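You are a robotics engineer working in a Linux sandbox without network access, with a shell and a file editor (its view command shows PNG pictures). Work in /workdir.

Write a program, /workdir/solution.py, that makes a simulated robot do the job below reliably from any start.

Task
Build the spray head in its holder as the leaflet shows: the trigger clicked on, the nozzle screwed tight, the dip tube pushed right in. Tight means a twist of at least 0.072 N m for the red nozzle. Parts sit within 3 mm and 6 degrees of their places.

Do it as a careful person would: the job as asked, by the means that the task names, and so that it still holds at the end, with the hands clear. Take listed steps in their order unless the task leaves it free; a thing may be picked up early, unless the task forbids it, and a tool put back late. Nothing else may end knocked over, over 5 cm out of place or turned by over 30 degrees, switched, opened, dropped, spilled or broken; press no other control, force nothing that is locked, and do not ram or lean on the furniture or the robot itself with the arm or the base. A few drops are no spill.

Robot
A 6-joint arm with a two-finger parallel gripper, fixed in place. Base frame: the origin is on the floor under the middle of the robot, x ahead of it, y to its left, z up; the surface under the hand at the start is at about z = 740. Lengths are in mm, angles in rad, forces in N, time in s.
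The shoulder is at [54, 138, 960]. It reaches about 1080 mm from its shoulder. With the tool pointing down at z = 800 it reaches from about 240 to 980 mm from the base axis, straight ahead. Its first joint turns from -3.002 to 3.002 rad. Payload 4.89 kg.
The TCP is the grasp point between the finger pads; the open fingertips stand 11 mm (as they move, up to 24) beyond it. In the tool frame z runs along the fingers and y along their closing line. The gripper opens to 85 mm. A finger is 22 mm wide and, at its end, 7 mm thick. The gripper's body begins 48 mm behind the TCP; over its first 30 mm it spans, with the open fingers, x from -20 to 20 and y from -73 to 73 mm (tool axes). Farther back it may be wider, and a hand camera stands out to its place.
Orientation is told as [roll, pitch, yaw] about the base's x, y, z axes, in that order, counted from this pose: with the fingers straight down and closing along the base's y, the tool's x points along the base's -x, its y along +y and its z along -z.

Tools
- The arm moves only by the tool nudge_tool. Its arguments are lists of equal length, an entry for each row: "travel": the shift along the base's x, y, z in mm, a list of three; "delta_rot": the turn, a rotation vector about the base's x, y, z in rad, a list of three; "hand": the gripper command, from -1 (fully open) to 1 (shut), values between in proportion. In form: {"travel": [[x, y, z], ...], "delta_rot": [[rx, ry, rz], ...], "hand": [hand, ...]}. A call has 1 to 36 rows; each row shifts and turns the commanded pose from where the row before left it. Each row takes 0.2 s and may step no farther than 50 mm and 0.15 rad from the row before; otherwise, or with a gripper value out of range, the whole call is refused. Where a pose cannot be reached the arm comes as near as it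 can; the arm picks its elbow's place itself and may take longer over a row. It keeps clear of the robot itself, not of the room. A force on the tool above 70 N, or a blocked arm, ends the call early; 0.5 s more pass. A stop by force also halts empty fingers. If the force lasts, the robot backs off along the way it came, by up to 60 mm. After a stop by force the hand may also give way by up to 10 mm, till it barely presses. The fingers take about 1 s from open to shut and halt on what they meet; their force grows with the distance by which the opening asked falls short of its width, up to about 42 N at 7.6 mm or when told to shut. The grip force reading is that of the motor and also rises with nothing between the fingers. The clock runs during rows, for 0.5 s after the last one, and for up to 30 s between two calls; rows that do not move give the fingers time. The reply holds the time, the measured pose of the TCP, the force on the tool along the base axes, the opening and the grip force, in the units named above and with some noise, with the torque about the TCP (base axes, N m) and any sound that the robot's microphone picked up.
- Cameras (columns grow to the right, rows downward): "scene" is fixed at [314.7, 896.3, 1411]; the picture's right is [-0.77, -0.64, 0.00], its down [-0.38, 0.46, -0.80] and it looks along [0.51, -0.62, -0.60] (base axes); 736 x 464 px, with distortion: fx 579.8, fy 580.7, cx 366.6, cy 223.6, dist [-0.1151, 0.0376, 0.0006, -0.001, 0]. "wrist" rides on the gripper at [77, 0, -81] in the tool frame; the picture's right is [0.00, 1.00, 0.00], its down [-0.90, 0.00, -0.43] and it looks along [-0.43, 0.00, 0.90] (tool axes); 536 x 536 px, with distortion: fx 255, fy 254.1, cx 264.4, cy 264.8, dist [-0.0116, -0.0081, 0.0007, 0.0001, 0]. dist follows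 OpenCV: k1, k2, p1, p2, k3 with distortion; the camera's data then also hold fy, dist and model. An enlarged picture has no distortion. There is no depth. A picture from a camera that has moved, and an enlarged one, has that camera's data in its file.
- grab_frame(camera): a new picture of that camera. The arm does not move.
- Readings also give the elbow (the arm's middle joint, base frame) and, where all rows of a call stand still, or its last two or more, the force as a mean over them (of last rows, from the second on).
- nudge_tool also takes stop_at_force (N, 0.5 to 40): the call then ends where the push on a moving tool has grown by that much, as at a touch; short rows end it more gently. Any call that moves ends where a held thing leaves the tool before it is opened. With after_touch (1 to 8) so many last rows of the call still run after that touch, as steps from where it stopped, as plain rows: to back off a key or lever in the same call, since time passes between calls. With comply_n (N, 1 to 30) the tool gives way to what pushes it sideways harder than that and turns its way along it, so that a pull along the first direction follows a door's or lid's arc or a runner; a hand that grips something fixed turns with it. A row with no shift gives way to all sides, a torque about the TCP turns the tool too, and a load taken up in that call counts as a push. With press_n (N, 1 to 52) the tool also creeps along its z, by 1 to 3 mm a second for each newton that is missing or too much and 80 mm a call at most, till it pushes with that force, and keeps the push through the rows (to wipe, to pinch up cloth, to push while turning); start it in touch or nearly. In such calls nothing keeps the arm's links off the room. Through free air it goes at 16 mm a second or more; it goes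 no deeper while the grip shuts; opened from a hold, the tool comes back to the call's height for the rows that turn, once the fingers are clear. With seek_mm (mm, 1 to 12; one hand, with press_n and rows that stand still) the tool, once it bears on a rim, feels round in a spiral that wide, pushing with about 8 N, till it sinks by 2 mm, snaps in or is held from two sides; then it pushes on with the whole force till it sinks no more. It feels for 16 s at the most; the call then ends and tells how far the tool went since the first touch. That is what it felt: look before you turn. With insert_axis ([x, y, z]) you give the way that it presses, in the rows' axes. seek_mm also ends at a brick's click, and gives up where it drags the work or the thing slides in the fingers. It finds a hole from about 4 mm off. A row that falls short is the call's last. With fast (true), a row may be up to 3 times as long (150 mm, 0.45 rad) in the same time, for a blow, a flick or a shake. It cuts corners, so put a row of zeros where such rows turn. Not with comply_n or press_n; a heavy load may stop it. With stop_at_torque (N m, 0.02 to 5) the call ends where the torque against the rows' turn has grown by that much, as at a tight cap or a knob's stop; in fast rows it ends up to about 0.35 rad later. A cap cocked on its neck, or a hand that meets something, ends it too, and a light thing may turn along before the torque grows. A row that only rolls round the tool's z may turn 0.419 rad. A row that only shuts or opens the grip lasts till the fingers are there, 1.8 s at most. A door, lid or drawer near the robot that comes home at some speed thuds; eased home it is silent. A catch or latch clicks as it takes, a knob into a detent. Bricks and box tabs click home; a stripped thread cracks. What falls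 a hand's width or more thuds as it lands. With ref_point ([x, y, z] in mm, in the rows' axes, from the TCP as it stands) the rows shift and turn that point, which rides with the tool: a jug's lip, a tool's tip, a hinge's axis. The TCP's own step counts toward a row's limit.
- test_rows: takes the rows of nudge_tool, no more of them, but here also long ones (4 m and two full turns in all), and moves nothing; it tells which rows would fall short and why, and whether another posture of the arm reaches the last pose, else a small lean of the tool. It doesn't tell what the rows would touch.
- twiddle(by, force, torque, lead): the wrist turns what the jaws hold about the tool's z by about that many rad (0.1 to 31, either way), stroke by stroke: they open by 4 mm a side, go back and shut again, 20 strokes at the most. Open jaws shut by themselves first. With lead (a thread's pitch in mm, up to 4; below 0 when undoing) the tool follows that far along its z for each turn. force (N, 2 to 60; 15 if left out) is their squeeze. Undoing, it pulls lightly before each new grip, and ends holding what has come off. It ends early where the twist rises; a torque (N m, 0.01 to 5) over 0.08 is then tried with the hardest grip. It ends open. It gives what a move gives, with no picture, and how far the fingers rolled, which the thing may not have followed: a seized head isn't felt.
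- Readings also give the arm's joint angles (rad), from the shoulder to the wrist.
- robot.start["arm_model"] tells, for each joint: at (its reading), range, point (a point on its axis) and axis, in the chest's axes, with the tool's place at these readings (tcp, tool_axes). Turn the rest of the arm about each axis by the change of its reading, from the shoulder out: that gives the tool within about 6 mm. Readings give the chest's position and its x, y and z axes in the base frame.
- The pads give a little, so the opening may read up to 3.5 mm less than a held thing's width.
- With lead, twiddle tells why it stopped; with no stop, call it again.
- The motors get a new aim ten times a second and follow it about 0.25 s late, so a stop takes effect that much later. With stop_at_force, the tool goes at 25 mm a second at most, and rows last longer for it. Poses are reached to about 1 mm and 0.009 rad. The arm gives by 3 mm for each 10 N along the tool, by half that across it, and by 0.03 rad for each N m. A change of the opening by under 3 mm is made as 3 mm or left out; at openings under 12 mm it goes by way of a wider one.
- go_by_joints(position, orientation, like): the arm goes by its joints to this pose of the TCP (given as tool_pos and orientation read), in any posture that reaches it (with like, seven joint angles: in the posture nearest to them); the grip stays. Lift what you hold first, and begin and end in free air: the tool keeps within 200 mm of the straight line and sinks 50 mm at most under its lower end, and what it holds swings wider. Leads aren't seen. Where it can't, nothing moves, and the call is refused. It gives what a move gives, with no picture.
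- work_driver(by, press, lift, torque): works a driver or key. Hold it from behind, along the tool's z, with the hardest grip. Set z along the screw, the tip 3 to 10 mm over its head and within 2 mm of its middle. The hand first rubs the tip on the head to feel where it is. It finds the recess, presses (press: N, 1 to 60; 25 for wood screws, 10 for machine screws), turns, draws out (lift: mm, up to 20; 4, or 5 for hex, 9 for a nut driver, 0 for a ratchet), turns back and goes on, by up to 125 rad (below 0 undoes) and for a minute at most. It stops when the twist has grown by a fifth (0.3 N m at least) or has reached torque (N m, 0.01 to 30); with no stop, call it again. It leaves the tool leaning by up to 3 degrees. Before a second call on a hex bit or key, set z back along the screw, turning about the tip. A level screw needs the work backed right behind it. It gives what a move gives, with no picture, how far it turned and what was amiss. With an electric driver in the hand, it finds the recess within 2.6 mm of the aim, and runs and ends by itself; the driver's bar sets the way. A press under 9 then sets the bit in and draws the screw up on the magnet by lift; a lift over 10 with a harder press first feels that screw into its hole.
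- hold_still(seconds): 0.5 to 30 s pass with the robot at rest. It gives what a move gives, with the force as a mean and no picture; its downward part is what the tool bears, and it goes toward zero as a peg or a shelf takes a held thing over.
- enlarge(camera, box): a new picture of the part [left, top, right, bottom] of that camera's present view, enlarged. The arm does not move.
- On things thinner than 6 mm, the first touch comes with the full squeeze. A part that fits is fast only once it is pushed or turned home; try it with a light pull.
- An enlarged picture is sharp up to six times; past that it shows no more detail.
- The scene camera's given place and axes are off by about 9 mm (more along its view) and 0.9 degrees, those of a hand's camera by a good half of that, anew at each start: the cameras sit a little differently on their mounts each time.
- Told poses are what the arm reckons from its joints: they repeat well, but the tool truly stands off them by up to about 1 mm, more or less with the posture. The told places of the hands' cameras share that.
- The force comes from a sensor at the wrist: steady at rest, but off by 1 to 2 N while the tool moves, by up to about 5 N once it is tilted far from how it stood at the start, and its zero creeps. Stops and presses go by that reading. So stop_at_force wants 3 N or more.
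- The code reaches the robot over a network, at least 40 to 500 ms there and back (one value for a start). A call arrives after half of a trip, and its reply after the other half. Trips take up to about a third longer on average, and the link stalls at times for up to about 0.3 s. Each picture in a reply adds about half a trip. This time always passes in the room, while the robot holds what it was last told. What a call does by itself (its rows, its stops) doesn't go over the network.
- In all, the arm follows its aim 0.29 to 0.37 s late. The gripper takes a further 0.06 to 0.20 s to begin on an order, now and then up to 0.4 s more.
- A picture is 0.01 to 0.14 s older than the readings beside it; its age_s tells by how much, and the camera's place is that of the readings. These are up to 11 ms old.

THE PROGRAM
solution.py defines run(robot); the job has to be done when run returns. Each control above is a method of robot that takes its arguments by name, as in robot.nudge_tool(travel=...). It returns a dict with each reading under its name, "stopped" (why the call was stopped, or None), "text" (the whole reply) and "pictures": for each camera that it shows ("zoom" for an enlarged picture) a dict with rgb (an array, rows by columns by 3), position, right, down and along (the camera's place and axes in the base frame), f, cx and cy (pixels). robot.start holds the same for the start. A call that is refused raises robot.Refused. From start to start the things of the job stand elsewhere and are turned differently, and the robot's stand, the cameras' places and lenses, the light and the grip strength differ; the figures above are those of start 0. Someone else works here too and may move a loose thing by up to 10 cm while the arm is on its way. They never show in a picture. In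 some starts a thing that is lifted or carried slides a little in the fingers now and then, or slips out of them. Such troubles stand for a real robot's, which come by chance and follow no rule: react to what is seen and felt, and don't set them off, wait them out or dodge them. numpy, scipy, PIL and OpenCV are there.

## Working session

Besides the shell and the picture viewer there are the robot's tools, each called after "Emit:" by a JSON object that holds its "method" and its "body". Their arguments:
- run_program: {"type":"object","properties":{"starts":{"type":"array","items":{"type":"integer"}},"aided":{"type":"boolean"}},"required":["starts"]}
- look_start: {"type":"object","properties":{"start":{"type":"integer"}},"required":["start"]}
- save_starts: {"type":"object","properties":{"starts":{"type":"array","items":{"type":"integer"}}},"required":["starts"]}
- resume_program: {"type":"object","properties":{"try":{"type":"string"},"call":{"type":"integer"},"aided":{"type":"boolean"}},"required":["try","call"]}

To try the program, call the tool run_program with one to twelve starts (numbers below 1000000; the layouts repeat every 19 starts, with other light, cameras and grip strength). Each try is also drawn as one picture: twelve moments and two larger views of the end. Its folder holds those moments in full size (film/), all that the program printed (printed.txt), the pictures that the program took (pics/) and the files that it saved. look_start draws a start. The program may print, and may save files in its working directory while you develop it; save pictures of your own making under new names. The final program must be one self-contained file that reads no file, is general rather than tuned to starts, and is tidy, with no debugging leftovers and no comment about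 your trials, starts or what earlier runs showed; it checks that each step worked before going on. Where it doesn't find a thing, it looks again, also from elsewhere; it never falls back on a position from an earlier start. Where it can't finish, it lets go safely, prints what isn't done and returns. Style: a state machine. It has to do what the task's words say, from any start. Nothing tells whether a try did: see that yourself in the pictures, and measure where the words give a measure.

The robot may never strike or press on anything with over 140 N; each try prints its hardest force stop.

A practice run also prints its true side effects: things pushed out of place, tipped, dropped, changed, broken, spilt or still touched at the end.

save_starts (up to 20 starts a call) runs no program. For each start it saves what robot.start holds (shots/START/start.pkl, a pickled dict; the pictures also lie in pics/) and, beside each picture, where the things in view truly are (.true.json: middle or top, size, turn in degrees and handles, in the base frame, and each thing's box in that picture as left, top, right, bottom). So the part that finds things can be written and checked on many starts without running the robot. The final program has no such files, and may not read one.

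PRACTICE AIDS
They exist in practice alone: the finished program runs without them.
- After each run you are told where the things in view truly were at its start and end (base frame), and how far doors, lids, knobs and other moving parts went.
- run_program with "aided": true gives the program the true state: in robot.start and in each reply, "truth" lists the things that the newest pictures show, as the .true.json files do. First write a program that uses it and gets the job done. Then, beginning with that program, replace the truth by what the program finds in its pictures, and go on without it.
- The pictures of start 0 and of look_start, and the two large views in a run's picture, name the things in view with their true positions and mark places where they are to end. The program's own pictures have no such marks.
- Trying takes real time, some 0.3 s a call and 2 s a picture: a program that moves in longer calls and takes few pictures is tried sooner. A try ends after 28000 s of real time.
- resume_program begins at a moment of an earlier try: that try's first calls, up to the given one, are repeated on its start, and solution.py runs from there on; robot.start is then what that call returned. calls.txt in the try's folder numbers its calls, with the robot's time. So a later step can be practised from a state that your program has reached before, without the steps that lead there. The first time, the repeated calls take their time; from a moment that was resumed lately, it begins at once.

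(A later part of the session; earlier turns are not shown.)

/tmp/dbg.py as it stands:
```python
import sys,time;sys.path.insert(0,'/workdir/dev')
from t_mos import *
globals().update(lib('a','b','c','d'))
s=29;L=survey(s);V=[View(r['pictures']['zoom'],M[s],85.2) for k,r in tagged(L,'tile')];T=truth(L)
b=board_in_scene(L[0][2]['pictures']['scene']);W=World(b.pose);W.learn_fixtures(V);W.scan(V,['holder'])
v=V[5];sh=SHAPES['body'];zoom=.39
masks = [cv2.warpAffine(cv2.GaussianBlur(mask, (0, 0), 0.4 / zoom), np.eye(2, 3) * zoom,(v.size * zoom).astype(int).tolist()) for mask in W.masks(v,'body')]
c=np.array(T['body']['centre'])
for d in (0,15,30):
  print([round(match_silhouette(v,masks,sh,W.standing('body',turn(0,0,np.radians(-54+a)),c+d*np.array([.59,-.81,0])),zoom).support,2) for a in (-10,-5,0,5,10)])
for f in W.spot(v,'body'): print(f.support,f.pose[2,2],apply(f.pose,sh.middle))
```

```bash
cd /workdir; cat src/a_geom.py; cat src/b_fit.py
```

```text
"""Builds the spray head in its holder, step by step as the leaflet shows.

Parts are found by colour and then located by fitting their outlines to enlarged
pictures of the wrist camera. A state machine (Job) picks, fits and checks one
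part after the other. Lengths are in mm, poses are 4 x 4 matrices in the base frame.
"""
from collections import namedtuple
from copy import copy
from itertools import product

import cv2
import numpy as np
from numpy.linalg import inv, norm
from scipy.spatial import ConvexHull, cKDTree
from scipy.spatial.transform import Rotation

UP = np.array([0.0, 0.0, 1.0])
TABLE_Z = 740.0
BOARD_Z = TABLE_Z + 8.7


class Setback(Exception):
    """A step did not go as planned; the state machine looks again and retries."""


# ---------------------------------------------------------------- geometry

def shift(*offset):
    T = np.eye(4)
    T[:3, 3] = offset
    return T


def turn(*rotvec):
    T = np.eye(4)
    T[:3, :3] = cv2.Rodrigues(np.array(rotvec, float))[0]
    return T


def apply(T, points):
    return np.asarray(points, float) @ T[:3, :3].T + T[:3, 3]


def rotvec(T):
    return Rotation.from_matrix(T[:3, :3]).as_rotvec()


def unit(v):
    return v / norm(v, axis=-1, keepdims=True)


def wrap(angle):
    return (angle + np.pi) % (2 * np.pi) - np.pi


def heading(v):
    return np.arctan2(v[1], v[0])


def angle_between(a, b):
    return np.arccos(np.clip(unit(a) @ unit(b), -1, 1))


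def placed(point, yaw=0.0, pitch=0.0):
    return shift(*point) @ turn(0, 0, yaw) @ turn(0, pitch, 0)


def raised(pose, height):
    return shift(0, 0, height) @ pose


def backed(hand, distance):
    return hand @ shift(0, 0, -distance)


def hand_at(point, yaw=0.0, lean=0.0):
    """Hand pose. The camera looks along yaw; with lean > 0 the fingers point that way too."""
    return placed(point, yaw, np.pi - lean)


# ---------------------------------------------------------------- shapes

def block(x, y, z, bevel=0.0):
    """Corner points of a box, with rounded edges if bevel is given."""
    rounding = unit(np.array([(1, 0, 0), (0, 1, 0), (0, 0, 1), (1, 1, 0), (1, 0, 1), (0, 1, 1.0)])) - 1
    return np.unique([np.array([cx, cy, cz]) + bevel * r * (sx, sy, sz)
                      for sx, cx in zip((-1, 1), sorted(x))
                      for sy, cy in zip((-1, 1), sorted(y))
                      for sz, cz in zip((-1, 1), sorted(z)) for r in rounding], axis=0)


def lathe(profile, frame=np.eye(4), sides=40):
    """Points of a round solid about the frame's z, from (radius, height) pairs."""
    a = np.arange(sides) * 2 * np.pi / sides
    return apply(frame, np.concatenate([np.c_[r * np.cos(a), r * np.sin(a), 0 * a + z] for r, z in profile]))


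def prism(outline, y):
    return np.array([(x, side, z) for x, z in outline for side in y], float)


class Shape:
    """A union of convex solids, with rings (the rims of bores) drawn on it.

    The ends (balls: middle, radius) of a long thing count more in a fit, for only they tell where it lies lengthwise.
    """

    def __init__(self, solids, rings=(), ends=()):
        edges, self.planes, skin = [], [], []
        for points in solids:
            hull = ConvexHull(points)
            normals = hull.equations[:, :3]
            for face, (corners, neighbours) in enumerate(zip(hull.simplices, hull.neighbors)):
                for k, other in enumerate(neighbours):
                    if other > face and normals[face] @ normals[other] < 0.99999:
                        edges.append((points[corners[k - 1]], points[corners[k - 2]], normals[face], normals[other]))
            self.planes.append(np.unique(hull.equations.round(4), axis=0))
            skin += [self._cover(points[corners]) for corners in hull.simplices]
        for radius, frame in rings:
            ring = lathe([(radius, 0)], frame)
            edges += [(a, b, frame[:3, 2], frame[:3, 2]) for a, b in zip(ring, np.roll(ring, 1, 0))]
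        self.a, self.b, self.left, self.right = np.array(edges).transpose(1, 0, 2)
        fold = (self.left * self.right).sum(1)
        self.sharp = (fold < np.cos(np.radians(38))) | (fold > 0.999999)
        self.solids, self.rings, self.ends = solids, rings, list(ends)
        self.corners = np.concatenate(solids)
        self.middle = (self.corners.min(0) + self.corners.max(0)) / 2
        self.radius = norm(self.corners - self.middle, axis=1).max()
        skin = np.concatenate(skin)
        cell = np.clip(self.radius / 40, 1.5, 3)
        self.skin = skin[np.unique(np.round(skin / cell), axis=0, return_index=True)[1]]
        self.landmarks, gaps = np.zeros((70, 3)), np.full(len(self.skin), np.inf)
        for landmark in self.landmarks:  # each as far as can be from those before
            landmark[:] = self.skin[gaps.argmax()]
            gaps = np.minimum(gaps, norm(self.skin - landmark, axis=1))

    @staticmethod
    def _cover(triangle):
        n = int(min(60, norm(triangle - np.roll(triangle, 1, 0), axis=1).max() / 2 + 1))
        i, j = np.triu_indices(n + 1)
        return np.c_[i, j - i, n - j] @ triangle / n

    def hides(self, points, eye, margin=-0.12):
        """Which of the points this shape hides from the eye (all in the shape's frame)."""
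        hidden = np.zeros(len(points), bool)
        for planes in self.planes:
            rate = (eye - points) @ planes[:, :3].T
            meet = (margin - points @ planes[:, :3].T - planes[:, 3]) / np.where(rate == 0, 1e-12, rate)
            hidden |= np.where(rate < 0, meet, 0).max(1, initial=0) < np.where(rate >= 0, meet, 1).min(1, initial=1)
        for radius, frame in self.rings:  # what lies in a bore shows through its mouth
            inner, outer = apply(inv(frame), points), apply(inv(frame), eye)
            mouth = inner + (outer - inner) * inner[:, 2:] / (inner[:, 2:] - outer[2])
            hidden &= (inner[:, 2] * outer[2] > 0) | (norm([inner[:, :2], mouth[:, :2]], axis=2).max(0) > radius - 0.3)
        return hidden

    def edges(self, eye, step):
        """Points, step apart, on the edges seen from the eye, and the edges' directions."""
        left = ((eye - self.a) * self.left).sum(1) > 0
        right = ((eye - self.a) * self.right).sum(1) > 0
        shown = (left != right) | (left & right & self.sharp)
        a, along = self.a[shown], (self.b - self.a)[shown]
        length = norm(np.cross(along, unit(eye - a)), axis=1)
        ends = np.cumsum(length)
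        marks = np.arange(step / 2, length.sum(), step)
        k = np.searchsorted(ends, marks)
        points = a[k] + along[k] * (1 - (ends[k] - marks) / length[k])[:, None]
        seen = ~self.hides(points, eye)
        return points[seen], unit(along[k])[seen]


def mirrored(points):
    return [points, points * (1, -1, 1)]


def tip_reach(width):
    """How far the fingertips stand beyond the TCP at this opening."""
    return np.sqrt(57.15 ** 2 - (width / 2 - 6.1) ** 2) - 33.3


def pads(width):
    tip, arc = tip_reach(width), np.linspace(0, np.pi / 2, 7)
    outline = [(side * (6.1 + 4.9 * np.cos(a)), tip - 4.9 + 4.9 * np.sin(a)) for side in (-1, 1) for a in arc]
    outline += [(-11, tip - 37.4), (11, tip - 37.4)]
    half = width / 2
    return Shape(mirrored(prism(outline, (half, half + 1.56))) + mirrored(prism(outline, (half + 1.56, half + 6.55))))


def hand_boxes(shut, opened):
    """The room that the hand takes between two openings, as rows of x, |y| and z ranges in its own frame."""
    inner, outer, tip, back = shut / 2, opened / 2, max(tip_reach(shut), tip_reach(opened)), tip_reach(opened)
    return np.array([
        (-11, 11, inner, outer + 6.6, back - 37, tip),          # pads
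        (-8, 8, inner, outer + 10, back - 37, tip - 4),         # their backs
        (-8, 8, inner, outer + 14, back - 37, tip - 11),
        (-14.5, 14.5, inner, outer + 39, back - 58, tip - 37),  # finger joints
        (-20, 20, inner, 60, -48, tip - 52),                    # links
        (-20, 20, 0, 74, -100, -48),                            # palm
        (-42, 42, 0, 44, -200, -98),                            # flange
        (-56, -30, 0, 18, -123, -83),                           # plug
        (35, 100, 0, 22, -130, -84)])                           # camera


def box_gap(points, boxes):
    """How near points in the hand's frame come to its boxes, up to 15 mm."""
    points = np.c_[points[:, 0], abs(points[:, 1]), points[:, 2]]
    low, high = boxes[:, ::2], boxes[:, 1::2]
    points = points[((points > low.min(0) - 15) & (points < high.max(0) + 15)).all(1)][:, None]
    return norm(np.maximum(low - points, points - high).clip(0), axis=2).min(initial=15)


def fingers(width):
    """The fingers as far as the wrist camera sees them; a little thicker, so that no fit clings to their edges."""
    boxes = hand_boxes(width - 1.2, width)[:4]
    return Shape([solid for box in boxes for solid in mirrored(block(*box.reshape(3, 2)))])


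# Places in the pump body's frame: z runs up the barrel, x toward the collar.
BARREL_TOP = shift(0, 0, 72)
CYLINDER_TOP = shift(24, 0, 44)
COLLAR = shift(42, 0, 16.5) @ turn(0, np.pi / 2, 0)

SHAPES = {
    "board": Shape(
        [block((-134, 134), (-309, 309), (-0.1, 0)), block((10, 40), (-270, -157), (0, 7.5)),
         block((-90, -60), (157, 163), (0, 20.6))]
        + [block(x, (y - 4, y + 4), (0, top)) for y in (-130, -230)
           for x, top in (((-100, -60), 11.8), ((-88.5, -71.5), 16.5))]),
    "leaflet": Shape([prism([(0, 0), (135, 265), (192, 0)], (-210, 210))]),
    "holder": Shape(
        [block((-105, 105), (-40, 40), (0, 8), 1.3), block((-98.8, -7), (-26.2, 26.2), (5, 24), 1.3),
         block((-98.8, -91.5), (-18.2, 18.2), (22, 34), 1), block((70, 80), (-12, 12), (6, 37.5))]
        + mirrored(block((-91.5, -43), (12.5, 18.2), (22, 34), 1))
        + mirrored(block((-32.7, -12.4), (17.1, 22.1), (22, 34), 1))
        + mirrored(block((-12.4, -7), (8, 22.1), (22, 34), 1))
        + mirrored(prism([(12, 36), (12, 45.8), (8, 45.8), (3.5, 40.5), (3.5, 36)], (70, 80))[:, [1, 0, 2]])),
    "body": Shape(
        [lathe([(7.5, 43), (7.5, 72)]), lathe([(10.8, -27), (10.8, 0)], CYLINDER_TOP),
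         np.r_[block((-14, 8.2), (-12, 12), (2, 35), 1.5), block((-10.2, 8.2), (-12, 12), (35, 44.3), 1.5)],
         block((-14, 42), (-12, 12), (0, 18), 2), lathe([(16.45, 0), (16.45, 22)], COLLAR)],
        [(5.25, BARREL_TOP), (8.9, CYLINDER_TOP)]),
    "spring": Shape([lathe([(5.6, 0), (5.6, 13.6)])], [(4.3, turn(np.pi, 0, 0)), (4.3, shift(0, 0, 13.6))]),
    "piston": Shape([lathe([(7.6, 0), (7.6, 18)]), lathe([(4, 17), (4, 22.6), (3, 23.6)])]),
    "trigger": Shape(
        mirrored(block((-18.5, 1), (8, 11.6), (0, 13.2), 0.7))
        + [block((0, 3), (-11.55, 11.55), (2, 17.3), 0.7),
           prism([(1, 17.2), (27.7, 17.6), (28.1, 12.3), (1, 12)], (-7.5, 7.5)),
           prism([(27.7, 17.6), (45.6, 22.4), (47.3, 17.4), (28.1, 12.3)], (-7.5, 7.5)),
           prism([(45.6, 22.4), (60.1, 30), (60.5, 26.4), (47.3, 17.4)], (-7.5, 7.5))]),
    "pin": Shape([lathe([(3.2, 0), (4, 0.9), (4, 19.1), (3.2, 20)])]),
    "nozzle": Shape([lathe([(10.5, 0), (10.5, 19.2), (9, 22)])], [(8.2, turn(np.pi, 0, 0))]),
    "tube": Shape([lathe([(3, 0), (3, 130)]), lathe([(4, 127), (6.45, 131), (6.45, 150), (5.2, 152)])],
                  ends=[((0, 0, 1), 7), ((0, 0, 139), 16)]),
}


# ---------------------------------------------------------------- pictures and outline fitting

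CAMERA_ON_HAND = shift(77, 0, -80.6) @ turn(0, -np.arcsin(0.4302), 0) @ turn(0, 0, np.pi / 2)
Fit = namedtuple("Fit", "pose support")


def camera_pose(picture):
    u, _, vt = np.linalg.svd(np.array([picture["right"], picture["down"], picture["along"]]).T)
    T = shift(*picture["position"])
    T[:3, :3] = u @ vt
    return T


def paint(canvas, polygons):
    for polygon in polygons:
        cv2.fillConvexPoly(canvas, np.round(polygon * 16).astype(np.int32), 1, shift=4)
    return canvas


def grown(mask, pixels):
    size = 2 * round(pixels) + 1
    return cv2.dilate(mask, cv2.getStructuringElement(cv2.MORPH_ELLIPSE, (size, size)))


class View:
    """An enlarged picture of the wrist camera, which sits at mount in the hand's frame."""

    def __init__(self, picture, mount, width):
        self.hand = camera_pose(picture) @ inv(CAMERA_ON_HAND)
        self.camera = self.hand @ mount
        self.eye = self.camera[:3, 3]
        self.rgb = np.asarray(picture["rgb"])
        self.f, self.centre = picture["f"], np.array([picture["cx"], picture["cy"]])
        self.size = np.array(self.rgb.shape[1::-1])
        self.tones = cv2.GaussianBlur(np.sqrt(self.rgb.astype(np.float32) + 4), (0, 0), 0.9)
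        self.fingers = fingers(width)
        self.blockers = [(self.fingers, self.hand)]
        self.focus = None
        self.strengths = {}

    def in_frame(self, frame):
        """The same picture, with this frame in place of the base frame."""
        view, back = copy(self), inv(frame)
        view.hand, view.camera, view.eye = back @ self.hand, back @ self.camera, apply(back, self.eye)
        view.blockers = [(shape, back @ pose) for shape, pose in self.blockers]
        return view

    def project(self, points):
        q = (np.asarray(points) - self.eye) @ self.camera[:3, :3]
        return self.centre + self.f * q[..., :2] / np.maximum(q[..., 2:], 1)

    def shows(self, pixels, border=3):
        return ((pixels > border) & (pixels < self.size - 1 - border)).all(-1)

    def sees(self, points):
        """Which points are in the picture with none of the blockers in front of them."""
        seen = self.shows(self.project(points))
        for other, where in self.blockers:
            seen[seen] = ~other.hides(apply(inv(where), points[seen]), apply(inv(where), self.eye), 0.15)
        return seen

    def on_level(self, pixels, z):
        """The points at height z that these pixels show."""
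        flat = (np.asarray(pixels, float) - self.centre) / self.f
        rays = flat @ self.camera[:3, :2].T + self.camera[:3, 2]
        return self.eye + rays * (z - self.eye[2]) / rays[..., 2:]

    def scale(self, point):
        """Pixels per mm at a point."""
        return self.f / ((point - self.eye) @ self.camera[:3, 2])

    @property
    def board_scale(self):
        return self.scale(self.on_level(self.size / 2, BOARD_Z))

    def covered(self, polygons, margin):
        """Which pixels lie in these polygons, or within a margin (mm) of them."""
        return grown(paint(np.zeros(self.size[::-1], np.uint8), polygons), margin * self.board_scale) > 0

    def outlines(self, shape, pose):
        """The solids of a shape as polygons in the picture."""
        return [cv2.convexHull(self.project(apply(pose, solid)).clip(-2e4, 2e4).astype(np.float32))[:, 0]
                for solid in shape.solids]

    def edges(self, shape, pose, count):
        """About count visible edge points of a shape (within the focus): places, pixels and normals in the picture."""
        samples = []
        for middle, radius in [self.focus] if self.focus else [(shape.middle, shape.radius)] + shape.ends:
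            step = max(14 * radius / count, 3 / self.scale(apply(pose, middle)))
            points, along = shape.edges(apply(inv(pose), self.eye), step)
            samples.append(np.c_[points, along][norm(points - middle, axis=1) <= radius])
        samples = np.concatenate(samples)
        points, along = apply(pose, samples[:, :3]), samples[:, 3:] @ pose[:3, :3].T
        pixels, keep = self.project(points), self.sees(points)
        normals = unit(self.project(points + 0.01 * along) - pixels + 1e-9)[:, ::-1] * (1, -1)
        return points[keep], pixels[keep], normals[keep]

    def edge_strength(self, blur):
        """Edge strength (0 to 255) for each of eight directions, spread over blur pixels."""
        if blur in self.strengths:
            return self.strengths[blur]
        smooth = cv2.GaussianBlur(self.tones, (0, 0), max(0.5, blur / 2))
        gx, gy = (cv2.Sobel(smooth, -1, *order, scale=max(1, blur / 2) / 4) for order in ((1, 0), (0, 1)))
        xx, xy, yy = (gx * gx).sum(2), (gx * gy).sum(2), (gy * gy).sum(2)
        maps = []
        for a in np.arange(8) * np.pi / 8:
            c, s = np.float32([np.cos(a), np.sin(a)])
            across, lengthwise = c * c * xx + 2 * c * s * xy + s * s * yy, s * s * xx - 2 * c * s * xy + c * c * yy
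            g = np.sqrt(np.maximum(across - 2 * lengthwise, 0))
            maps.append(np.uint8(cv2.GaussianBlur(255 * g / (g + 0.35), (0, 0), max(0.5, blur / 3))))
        self.strengths[blur] = np.array(maps)
        return self.strengths[blur]

    def nearest_edges(self, pixels, normals, reach):
        """For each pixel: the offset along its normal to the likeliest edge, and that edge's weight."""
        steps = np.arange(-reach - 1.5, reach + 1.6, 0.5)
        profile = 0
        for side in (-1.5, 0, 1.5):
            line = (pixels + side * normals[:, ::-1] * (1, -1))[:, None] + steps[:, None] * normals[:, None]
            profile = profile + cv2.remap(self.tones, line.astype(np.float32), None, cv2.INTER_CUBIC,
                                          borderMode=cv2.BORDER_REPLICATE) / 3
        slope = norm(profile[:, 2:] - profile[:, :-2], axis=2)
        before, here, after, steps = slope[:, :-2], slope[:, 1:-1], slope[:, 2:], steps[2:-2]
        peak = (here >= before) & (here > after)
        best = np.where(peak, np.minimum(here, 0.8) * np.exp(-0.5 * (steps / (0.6 * reach)) ** 2), 0).argmax(1)
        before, here, after, peak = (m[np.arange(len(best)), best] for m in (before, here, after, peak))
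        offset = steps[best] + peak * 0.25 * (before - after) / np.minimum(before - 2 * here + after, -1e-6)
        return offset, peak * np.clip((here - 0.07) / 0.25, 0, 1)


def direction_bins(normals):
    return np.round(np.arctan2(normals[:, 1], normals[:, 0]) * 8 / np.pi).astype(int) % 8


def nudged(pose, pivot, change):
    return shift(*(pivot + change[:3])) @ turn(*change[3:]) @ shift(*-pivot) @ pose


def pixel_motion(view, points, pivot):
    """How the pixels of points move with each of the six pose changes: (n, 2, 6)."""
    moves = [np.broadcast_to(axis, points.shape) for axis in np.eye(3)]
    moves += [np.cross(axis, points - pivot) for axis in np.eye(3)]
    return np.stack([view.project(points + 1e-3 * m) - view.project(points) for m in moves], -1) * 1e3


def search(shots, pose, spread, rounds=3):
    """The pose, within about spread (three shifts, three turns), whose edges match the pictures best."""
    spread, random = np.array(spread, float), np.random.default_rng(0)
    for _ in range(rounds):
        pivot = apply(pose, shots[0][1].middle)
        changes = np.r_[np.zeros((1, 6)), random.uniform(-1, 1, (3000, 6)) * spread]
        scores = np.zeros(len(changes))
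        for view, shape in shots:
            points, pixels, normals = view.edges(shape, pose, 160)
            if len(points) == 0:
                continue
            maps = view.edge_strength(int(np.clip(spread[:3].max() * view.scale(pivot) / 6 + 0.5, 1, 10)))
            moved = np.round(pixels[..., None] + pixel_motion(view, points, pivot) @ changes.T).astype(int)
            u, v = moved[:, 0].clip(0, view.size[0] - 1), moved[:, 1].clip(0, view.size[1] - 1)
            scores += maps[direction_bins(normals)[:, None], v, u].sum(0)
        pose = nudged(pose, pivot, changes[scores.argmax()])
        spread = spread * 0.4
    return pose


def refine(shots, pose, spread, reaches=(7, 5, 3, 2.5), count=450):
    """Least-squares fit of the edges, held to the first pose by spread; support is the share that match."""
    stiffness = np.diag(1 / np.maximum(spread, 1e-5) ** 2) * 30
    total, support = np.zeros(6), 0.0
    for reach in reaches:
        pivot, rows = apply(pose, shots[0][1].middle), []
        for view, shape in shots:
            points, pixels, normals = view.edges(shape, pose, count)
            if len(points):
                slopes = (pixel_motion(view, points, pivot) * normals[..., None]).sum(1)
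                rows.append(np.c_[(slopes, *view.nearest_edges(pixels, normals, reach))])
        if not rows:
            return Fit(pose, 0.0)
        rows = np.concatenate(rows)
        slopes, offsets, weights, change = rows[:, :6], rows[:, 6], rows[:, 7], np.zeros(6)
        for width in np.array([0.8, 0.5, 0.4, 0.3, 0.3, 0.3]) * reach:
            robust = weights / (1 + ((offsets - slopes @ change) / width) ** 2)
            change = np.linalg.solve(slopes.T * robust @ slopes + stiffness,
                                     slopes.T * robust @ offsets - stiffness @ total)
        pose, total = nudged(pose, pivot, change), total + change
        support = np.mean(np.minimum(2 * weights, 1) * (abs(offsets - slopes @ change) < 1.5))
    return Fit(pose, support)


def locate(shots, pose, spread, lengthwise=0):
    """Search, then refine. shots are (view, shape) pairs that share the pose.

    A long thing is also tried farther along itself, by up to lengthwise.
    """
    fit = refine(shots, search(shots, pose, spread), spread)
    if not (lengthwise and shots[0][1].ends):
        return fit
    slid = best_fit(refine(shots, fit.pose @ shift(0, 0, along), np.zeros(6), (3,), 150)
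                    for along in range(-lengthwise, lengthwise + 1, 2))
    return best_fit([fit, locate(shots, slid.pose, np.minimum(spread, (2, 2, 2, 0.03, 0.03, 0.02)))])


def best_fit(fits):
    return max(fits, key=lambda fit: fit.support)


class Blob:
    """The patch of a mask that lies nearest to a point's place in a picture. It may go on into the unsure pixels."""

    COMPASS = np.array([np.cos(np.arange(8) * np.pi / 4), np.sin(np.arange(8) * np.pi / 4)])

    def __init__(self, view, mask, unsure, point):
        self.view, self.scale = view, view.scale(point)
        solid = 1 - grown(np.uint8(mask < 0.6), 0.25 * self.scale)
        solid = 1 - grown(1 - grown(solid, 2 * self.scale), 1.6 * self.scale)
        distance = cv2.distanceTransform(1 - solid, cv2.DIST_L2, 3).clip(0, view.size.max()) / self.scale
        self.outside = np.sqrt(np.where(unsure, distance.clip(0, 1), distance) + 1) - 1
        self.outside[[0, -1]] = self.outside[:, [0, -1]] = 1
        count, labels, stats, middles = cv2.connectedComponentsWithStats(solid)
        weights = stats[:, 4] / (norm(middles - view.project(point), axis=1) + 10 * self.scale) ** 2
        pixels = np.argwhere(labels == 1 + weights[1:].argmax())[:, ::-1] if count > 1 else view.size[None] / 2
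        self.extents = (pixels @ self.COMPASS).max(0)

    def misfit(self, points):
        """How far sets of points stick out of the mask, and how much of the patch they leave unfilled."""
        pixels = self.view.project(points)
        u, v = np.moveaxis(pixels.clip(0, self.view.size - 1).astype(int), -1, 0)
        unfilled = (self.extents - (pixels @ self.COMPASS).max(-2)).clip(0) / self.scale
        return self.outside[v, u].mean(-1) + 0.25 * (np.sqrt(unfilled + 1) - 1).mean(-1)


def carve(blobs, shape, point, stances, is_round):
    """Poses near a point, in any attitude, at which a shape matches the blobs; the best first, and no two alike."""
    random, skin = np.random.default_rng(0), shape.landmarks - shape.middle

    def misfit(middles, turns):
        points = middles[:, None] + skin @ turns.transpose(0, 2, 1)
        return sum(blob.misfit(points) for blob in blobs) + 0.05 * (TABLE_Z - points[..., 2].min(1)).clip(0)

    middles = point + random.uniform(-1, 1, (6000, 3)) * (8 + shape.radius / 4)
    turns = Rotation.from_quat(random.normal(size=(6000, 4))).as_matrix()
    turns[::2] = Rotation.from_rotvec(random.uniform(-np.pi, np.pi, (3000, 1)) * UP).as_matrix()
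    turns[::2] = turns[::2] @ random.choice(stances, 3000)[:, :3, :3]
    misfits = misfit(middles, turns)
    for spread, count in zip(0.4 * 0.84 ** np.arange(20), [120, 120, 90, 90, 60, 60] + [35] * 14):
        best, size = np.argsort(misfits)[:count], 30 * count
        changes = random.normal(0, spread, (size, 6)) * random.random((size, 1)) * (np.arange(size) % 30 > 0)[:, None]
        middles = middles[best].repeat(30, 0) + changes[:, :3] * (10 + shape.radius / 2)
        turns = Rotation.from_rotvec(changes[:, 3:]).as_matrix() @ turns[best].repeat(30, 0)
        misfits = misfit(middles, turns)
        best = misfits.reshape(count, 30).argmin(1) + 30 * np.arange(count)
        middles, turns, misfits = middles[best], turns[best], misfits[best]
    poses, axes = [], slice(2 * is_round, 3)
    for k in np.argsort(misfits):
        pose = np.r_[np.c_[turns[k], middles[k] - turns[k] @ shape.middle], [(0, 0, 0, 1)]]
        if all(norm((pose - other)[:3, axes]) > 0.4 or norm(apply(pose - other, shape.middle)) > 5 for other in poses):
            poses.append(pose)
    return poses
```

```bash
cd /workdir; ls runs | tail -15; grep -n "" runs/037_start131/debug.txt | sed -n '/STATE .* nozzle/,$p' | cut -c1-220 | head -120; cat dev/dbg.py
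```

```text
035_start121
035_start122
036_start114
037_start123
037_start124
037_start125
037_start126
037_start127
037_start128
037_start129
037_start130
037_start131
037_start132
037_start133
037_start134
301:[465] STATE find nozzle t=835 cpu=138
302:[472]   examine ['0.20(0.55/-1.0/-1)', '0.48(0.90/1.0/1)', '0.49(0.90/1.0/1)', '0.49(0.90/1.0/1)']
303:[472] study nozzle [] 0.898 [842.15 126.52 748.7 ] x->-0.1 z[-0.  0.  1.] middle [842.15 126.52 759.7 ] TRUE [841.0, 126.0, 760.0] yaw -147.0 tilt 0
304:[472] STATE plan nozzle t=844 cpu=142
305:[472] plan True 0 6.984 30.0 [842.15 126.52 781.38] x->-178.7 z[ 0. -0. -1.] 4.383 [-0.    0.   32.68] x->-65.6 z[ 0. -0. -1.]
306:[472] STATE pick nozzle t=844 cpu=142
307:[475] confirm nozzle False 0.47 [0.42 0.32 0.  ] 0.0
308:[475] line up [0.42 0.32 0.  ] [-0.  0.  0.]
309:[479] gripped 20.8 of 21.0 short 0.0 standoff 23 [0.2 0.3 0.7] [-0.01, 0.05, 0.01]
310:[480] STATE carry nozzle t=861 cpu=143
311:[481] in hand nozzle 0.5 [ 0.22 -0.03 -0.  ] [0. 0. 0.]
312:[481] in hand nozzle 0.98 [ 1.31  0.06 -1.64] [-0.01 -0.   -0.  ]
313:[485] HOOK dropped nozzle 0.99 [742.9 447.8 956.4] 0.0 TRUE [741.0, 447.0, 848.0] yaw -119.0 tilt 0
314:[485] setback: the part has left the fingers
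315:[485] STATE recover nozzle t=872 cpu=143
316:[486] STATE inspect nozzle t=873 cpu=143
317:[493] base 0.634 [-0.   -0.02 -0.  ] 0.003
318:[493] AFTER nozzle 0.696 0.708 [-0.14 -0.04] [4.21] 0.02 False TRUE [741.0, 447.0, 848.0] yaw -119.0 tilt 0 TRUE [741.0, 422.0, 809.0] yaw -90.0 tilt 0
319:[499] base 0.643 [ 0.08  0.2  -0.  ] -0.0
320:[499] AFTER nozzle 0.663 0.692 [0.11 0.07] [4.06] 0.011 False TRUE [741.0, 447.0, 848.0] yaw -119.0 tilt 0 TRUE [741.0, 422.0, 809.0] yaw -90.0 tilt 0
321:[499] setback: the nozzle is not home
322:[499] STATE plan nozzle t=891 cpu=148
323:[499] plan True 0 2.948 26.5 [741.53 447.61 871.12] x->-150.7 z[-0.002 -0.008 -1.   ] 4.382 [-0.    0.   32.68] x->-65.6 z[ 0. -0. -1.]
324:[499] STATE pick nozzle t=891 cpu=149
325:[502] confirm nozzle False 0.86 [ 0.04  0.33 -0.  ] -0.0
326:[502] line up [0.04 0.33 0.  ] [ 0.  0. -0.]
327:[506] gripped 20.8 of 21.0 short 0.0 standoff 23 [0.2 0.3 0.6] [-0.01, 0.06, 0.01]
328:[507]   stopped: the twist at the wrist rose to the torque asked for
329:[507] twiddled {'stopped': 'the twist at the wrist rose to the torque asked for', 'heard': None, 'fingers rolled': -0.105, 'strokes': 2, 'width': 30.7}
330:[511] STATE carry nozzle t=925 cpu=149
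331:[512] in hand nozzle 0.98 [1.49 0.03 0.  ] [ 0.  0. -0.]
332:[512] in hand nozzle 0.99 [1.41 0.04 0.08] [ 0.   -0.   -0.01]
333:[515] in hand nozzle 0.99 [-0.01 -0.01  0.  ] [0. 0. 0.]
334:[515] in hand nozzle 0.99 [-0.1  -0.01  0.07] [ 0.   -0.01 -0.  ]
335:[516] confirm body True 0.34 [-0.28 -1.86 -0.  ] -0.0
336:[516] setback: the body has moved
337:[516] STATE recover nozzle t=931 cpu=150
338:[517] in hand nozzle 0.99 [0. 0. 0.] [-0. -0. -0.]
339:[517] in hand nozzle 0.99 [-0.09 -0.01  0.09] [ 0. -0. -0.]
340:[518] STATE find nozzle t=934 cpu=150
341:[525] study holder [] 0.858 [741.35 370.3  748.7 ] x->-89.9 z[-0. -0.  1.] middle [741.35 370.3  771.6 ] TRUE [740.0, 370.0, 772.0] yaw -90.0 tilt 0
342:[525] STATE replan nozzle t=942 cpu=155
343:[525] STATE carry nozzle t=942 cpu=155
344:[526] in hand nozzle 0.99 [-0.01 -0.    0.  ] [ 0. -0.  0.]
345:[526] in hand nozzle 0.99 [-0.14  0.02  0.16] [-0. -0. -0.]
346:[529] in hand nozzle 0.98 [-0.01 -0.    0.  ] [ 0. -0.  0.]
347:[529] in hand nozzle 0.99 [-0.08  0.    0.09] [ 0. -0. -0.]
348:[530] confirm body True 0.33 [ 3.2   2.16 -0.  ] -0.0
349:[530] setback: the body has moved
350:[530] STATE recover nozzle t=951 cpu=156
351:[531] in hand nozzle 0.98 [0. 0. 0.] [-0. -0.  0.]
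352:[531] in hand nozzle 0.99 [-0.08  0.01  0.09] [ 0. -0. -0.]
353:[532] STATE find nozzle t=954 cpu=156
354:[539] study holder [] 0.878 [741.33 370.46 748.7 ] x->-90.0 z[-0.  0.  1.] middle [741.33 370.46 771.6 ] TRUE [740.0, 370.0, 772.0] yaw -90.0 tilt 0
355:[539] STATE replan nozzle t=962 cpu=160
356:[539] STATE put_down nozzle t=962 cpu=160
357:[542]   stopped: stopped in row 11: the force on the tool changed by as much as was asked; the commanded pose now lies on the row's line, as far along as the tool got
358:[544]   stopped: stopped in row 7: the force on the tool changed by as much as was asked; the commanded pose now lies on the row's line, as far along as the tool got
359:[546]   stopped: stopped in row 7: the force on the tool changed by as much as was asked; the commanded pose now lies on the row's line, as far along as the tool got
360:[548]   stopped: stopped in row 7: the force on the tool changed by as much as was asked; the commanded pose now lies on the row's line, as far along as the tool got
361:[550]   stopped: stopped in row 6: the force on the tool changed by as much as was asked; the commanded pose now lies on the row's line, as far along as the tool got
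362:[552] put down [-0.23  0.56 -1.38]
363:[554] STATE find nozzle t=991 cpu=160
364:[557]   scan nozzle ['0.75+0.46@[665. 293.]', '0.73+0.44@[664. 292.]', '0.65+0.54@[666. 294.]', '0.64+0.41@[666. 292.]', '0.64+0.43@[667. 294.]'] TRUE [669.0, 294.0, 764.0] yaw 48.0 tilt 131
365:[562]   examine ['0.05(0.59/-0.6/3)', '-0.10(0.49/0.8/3)', '-0.49(0.25/-0.8/-3)', '-0.33(0.23/-0.9/1)', '-0.23(0.30/0.9/-1)', '-0.35(0.24/-1.0/-0)', '-0.33(0.31/0.1/-1)']
366:[562] study nozzle [] 0.586 [677.79 295.97 769.79] x->117.6 z[-0.745 -0.159 -0.648] middle [669.6  294.22 762.67] TRUE [669.0, 294.0, 764.0] yaw 48.0 tilt 131
367:[562] STATE plan nozzle t=1000 cpu=165
368:[562] plan False 18 6.065 30.0 [662.71 292.76 779.01] x->-168.0 z[ 0.293  0.063 -0.954] 10.11 [666.51 290.05 776.21] x->-180.0 z[-0.389  0.    -0.921]
369:[562] STATE pick nozzle t=1000 cpu=168
370:[565] confirm nozzle False 0.78 [2.2  0.45 0.  ] 0.009
371:[565] line up [ 2.25  0.23 -0.  ] [ 0.   -0.    0.01]
372:[567] confirm nozzle False 0.69 [-0.22 -0.32  0.  ] -0.001
373:[567] line up [-0.23 -0.3  -0.  ] [ 0. -0. -0.]
374:[570]   stopped: stopped in row 8: the force on the tool changed by as much as was asked; the commanded pose now lies on the row's line, as far along as the tool got
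375:[572] setback: the fingers met something on the way down to the nozzle
376:[572] STATE recover nozzle t=1020 cpu=169
377:[574] STATE find nozzle t=1027 cpu=169
378:[582]   examine ['-0.30(0.28/-0.9/5)', '-0.26(0.33/0.9/6)', '-0.32(0.28/1.0/9)', '0.03(0.59/-0.7/2)', '-0.70(0.26/1.0/-5)']
379:[582] study nozzle [] 0.587 [678.51 296.65 769.86] x->18.2 z[-0.744 -0.145 -0.653] middle [670.33 295.05 762.68] TRUE [669.0, 295.0, 764.0] yaw 47.0 tilt 131
380:[582] STATE plan nozzle t=1037 cpu=173
381:[582] plan False 10 4.837 30.0 [658.37 292.72 776.83] x->-168.9 z[ 0.641  0.125 -0.758] 11.299 [661.29 290.05 777.88] x->180.0 z[-0.  0. -1.]
382:[582] STATE pick nozzle t=1037 cpu=177
383:[585] confirm nozzle False 0.39 [ 4.23  0.73 -0.  ] -0.002
384:[585] setback: the nozzle has moved
385:[585] STATE recover nozzle t=1049 cpu=177
386:[587] STATE find nozzle t=1057 cpu=177
387:[595]   examine ['-0.32(0.26/-1.0/6)', '-0.14(0.46/0.8/2)', '-0.30(0.30/1.0/9)', '-0.37(0.26/-1.0/7)', '-0.01(0.55/-0.6/3)', '-0.57(0.32/1.0/-4)']
388:[595] study nozzle [] 0.553 [678.5  296.66 769.81] x->17.7 z[-0.747 -0.146 -0.649] middle [670.29 295.06 762.67] TRUE [669.0, 295.0, 764.0] yaw 47.0 tilt 131
389:[595] STATE plan nozzle t=1067 cpu=181
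390:[595] plan False 10 4.851 30.0 [658.38 292.74 776.88] x->-169.0 z[ 0.637  0.124 -0.761] 11.299 [661.29 290.05 777.88] x->180.0 z[-0.  0. -1.]
391:[595] STATE pick nozzle t=1067 cpu=186
392:[598] confirm nozzle False 0.47 [ 4.19  0.75 -0.  ] -0.003
393:[598] line up [4.17 0.86 0.  ] [-0.  0. -0.]
394:[600] confirm nozzle False 0.55 [-0.44  1.09 -0.  ] 0.013
395:[600] line up [-0.34  0.61  0.  ] [-0.    0.    0.01]
396:[603]   stopped: stopped in row 6: the force on the tool changed by as much as was asked; the commanded pose now lies on the row's line, as far along as the tool got
397:[605] setback: the fingers met something on the way down to the nozzle
398:[605] STATE recover nozzle t=1088 cpu=187
399:[608] STATE find nozzle t=1096 cpu=187
400:[616]   examine ['-0.25(0.33/-0.8/3)', '-0.38(0.33/0.9/-3)', '-0.10(0.52/0.8/2)', '-0.67(0.31/-0.9/-5)', '-0.50(0.28/0.7/-3)', '0.12(0.67/-0.7/3)', '-0.54(0.30/1.0/-4)']
401:[616] study nozzle [] 0.674 [680.77 297.77 770.08] x->16.7 z[-0.733 -0.126 -0.669] middle [672.71 296.39 762.73] TRUE [672.0, 296.0, 764.0] yaw 45.0 tilt 132
402:[616] STATE plan nozzle t=1106 cpu=191
403:[616] plan False 18 5.749 30.0 [666.46 290.85 778.44] x->-164.1 z[ 0.26   0.287 -0.922] 10.094 [665.81 292.66 776.21] x->-150.0 z[-0.337 -0.195 -0.921]
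404:[616] STATE pick nozzle t=1106 cpu=196
405:[619] confirm nozzle False 0.62 [1.9  0.63 0.  ] -0.004
406:[619] line up [ 1.84  0.72 -0.  ] [-0. -0. -0.]
407:[621] confirm nozzle False 0.63 [0.07 0.09 0.  ] 0.001
408:[621] line up [ 0.09  0.07 -0.  ] [-0. -0.  0.]
409:[624]   stopped: stopped in row 5: the force on the tool changed by as much as was asked; the commanded pose now lies on the row's line, as far along as the tool got
410:[626] setback: the fingers met something on the way down to the nozzle
411:[626] STATE recover nozzle t=1126 cpu=196
412:[628] STATE find nozzle t=1133 cpu=196
413:[636]   examine ['-0.33(0.25/-0.8/4)', '-0.46(0.27/0.7/-3)', '-0.29(0.31/0.9/-2)', '-0.15(0.47/0.8/3)', '0.02(0.58/-0.7/2)', '0.02(0.59/-0.7/2)', '-0.50(0.27/1.0/-3)']
414:[636] study nozzle [] 0.584 [680.95 297.74 770.11] x->-61.5 z[-0.732 -0.13  -0.669] middle [672.9  296.31 762.75] TRUE [672.0, 296.0, 764.0] yaw 44.0 tilt 133
415:[636] STATE plan nozzle t=1143 cpu=202
416:[636] plan False 18 5.659 30.0 [665.12 299.4  778.45] x->-176.1 z[ 0.343 -0.181 -0.922] 10.159 [666.51 290.05 776.21] x->-180.0 z[-0.389  0.    -0.921]
417:[636] STATE pick nozzle t=1143 cpu=206
418:[639] confirm nozzle False 0.75 [2.14 0.19 0.  ] -0.01
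419:[639] line up [ 2.21  0.45 -0.  ] [-0.   -0.   -0.01]
420:[641] confirm nozzle False 0.77 [ 0.06 -0.1   0.  ] -0.003


# ---- development helpers
import pickle as _pickle, time as _time, os as _os
np.set_printoptions(precision=2, suppress=True, linewidth=170)
_G = dict(n=0, truth={}, robot=None, k=0)
def dbg(*a):
    if _G['robot'] and not _G.get('file'): _G['file'] = open('debug.txt', 'w', buffering=1)
    print(f"[{_G['n']}]", *[round(float(x), 3) if isinstance(x, (float, np.floating)) else x for x in a], file=_G.get('file'))
def dtrace(e):
    if not isinstance(e, Setback):
        import traceback
        dbg('EXCEPTION', traceback.format_exc()); print('EXCEPTION', repr(e))
def pp(T):
    return f"{T[:3,3]} x->{np.degrees(heading(T[:3,0])):.1f} z{np.array2string(T[:3,2],precision=3)}"
def tr(name):
    t = _G['truth'].get(name)
    return '' if t is None else f"TRUE {t['centre']} yaw {t['yaw']} tilt {t['tilt']}"
def dov(tag, views, items):
    ims = []
    for v in views:
        im = np.ascontiguousarray(v.rgb).copy()
        for shape, pose in items:
            for u, w in v.edges(shape, pose, 300)[1]:
                im[int(round(w)), int(round(u))] = (255, 255, 0)
        ims.append(im)
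    _G['k'] += 1
    cv2.imwrite(f"ov{_G['k']:03d}_{_G['n']}_{tag}.jpg", np.hstack(ims)[..., ::-1], [1, 92])
class _Rec:
    def __init__(s, robot):
        s._r = robot; s.start = robot.start; s.Refused = robot.Refused; s.log = [('start', {}, s._plain(robot.start))]
    def _plain(s, r):
        d = {k: v for k, v in r.items() if k != 'pictures'}
        d['pictures'] = {c: {k: v for k, v in p.items() if k != 'rgb'} for c, p in r.get('pictures', {}).items()}
        for t in r.get('truth') or []: _G['truth'][t['name'].split()[-1]] = t
        return d
    def __getattr__(s, name):
        def call(**k):
            r = getattr(s._r, name)(**k); _G['n'] += 1
            s.log.append((name, k, s._plain(r)))
            if r.get('stopped'): dbg('  stopped:', r['stopped'])
            for line in r['text'].splitlines():
                if 'sound' in line or 'hear' in line: dbg('  TEXT', line)
            return r
        return call
    def save(s):
        _pickle.dump(s.log, open('log.pkl', 'wb'))

_KLASSES = {}
def _plainify(x):
    if isinstance(x, tuple) and hasattr(x, '_fields'): return ('__nt__', type(x).__name__, [_plainify(v) for v in x])
    if type(x).__name__ in ('Arm', 'World'): return ('__ob__', type(x).__name__, {k: _plainify(v) for k, v in x.__dict__.items() if k not in ('robot', 'reading')})
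    if isinstance(x, list): return [_plainify(v) for v in x]
    if isinstance(x, dict): return {k: _plainify(v) for k, v in x.items()}
    return x
def _revive(x):
    if isinstance(x, tuple) and len(x) == 3 and isinstance(x[0], str) and x[0] == '__nt__': return globals()[x[1]](*[_revive(v) for v in x[2]])
    if isinstance(x, tuple) and len(x) == 3 and isinstance(x[0], str) and x[0] == '__ob__':
        o = object.__new__(globals()[x[1]]); o.__dict__.update({k: _revive(v) for k, v in x[2].items()}); return o
    if isinstance(x, list): return [_revive(v) for v in x]
    if isinstance(x, dict): return {k: _revive(v) for k, v in x.items()}
    return x
_STATES = {}
def dstate(job, state):
    dbg('STATE', state.__name__, job.step.part if job.step else '', f"t={job.arm.reading['time']:.0f}", f"cpu={_time.process_time():.0f}")
    reading = {k: v for k, v in job.arm.reading.items() if k not in ('pictures', 'truth')}
    _STATES[_G['n']] = _STATES.get(_G['n']) or _pickle.dumps((state.__name__, _plainify({k: v for k, v in job.__dict__.items() if k != 'resumed'}), reading))
RESUME = None
def run(robot):
    robot = _G['robot'] = _Rec(robot)
    try:
        if RESUME:
            import base64
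            _G['n'] = RESUME[0]
            name, data, reading = _pickle.loads(base64.b64decode(RESUME[1]))
            job = object.__new__(Job); job.__dict__.update(_revive(data))
            job.arm.robot = robot; job.arm.reading = reading; job.arm.__dict__.setdefault("clicks", 0)
            job.resumed = getattr(job, RESUME[2] or name)
        else:
            job = Job(robot)
        job.run()
    finally:
        robot.save(); _pickle.dump(_STATES, open('states.pkl', 'wb'))
```

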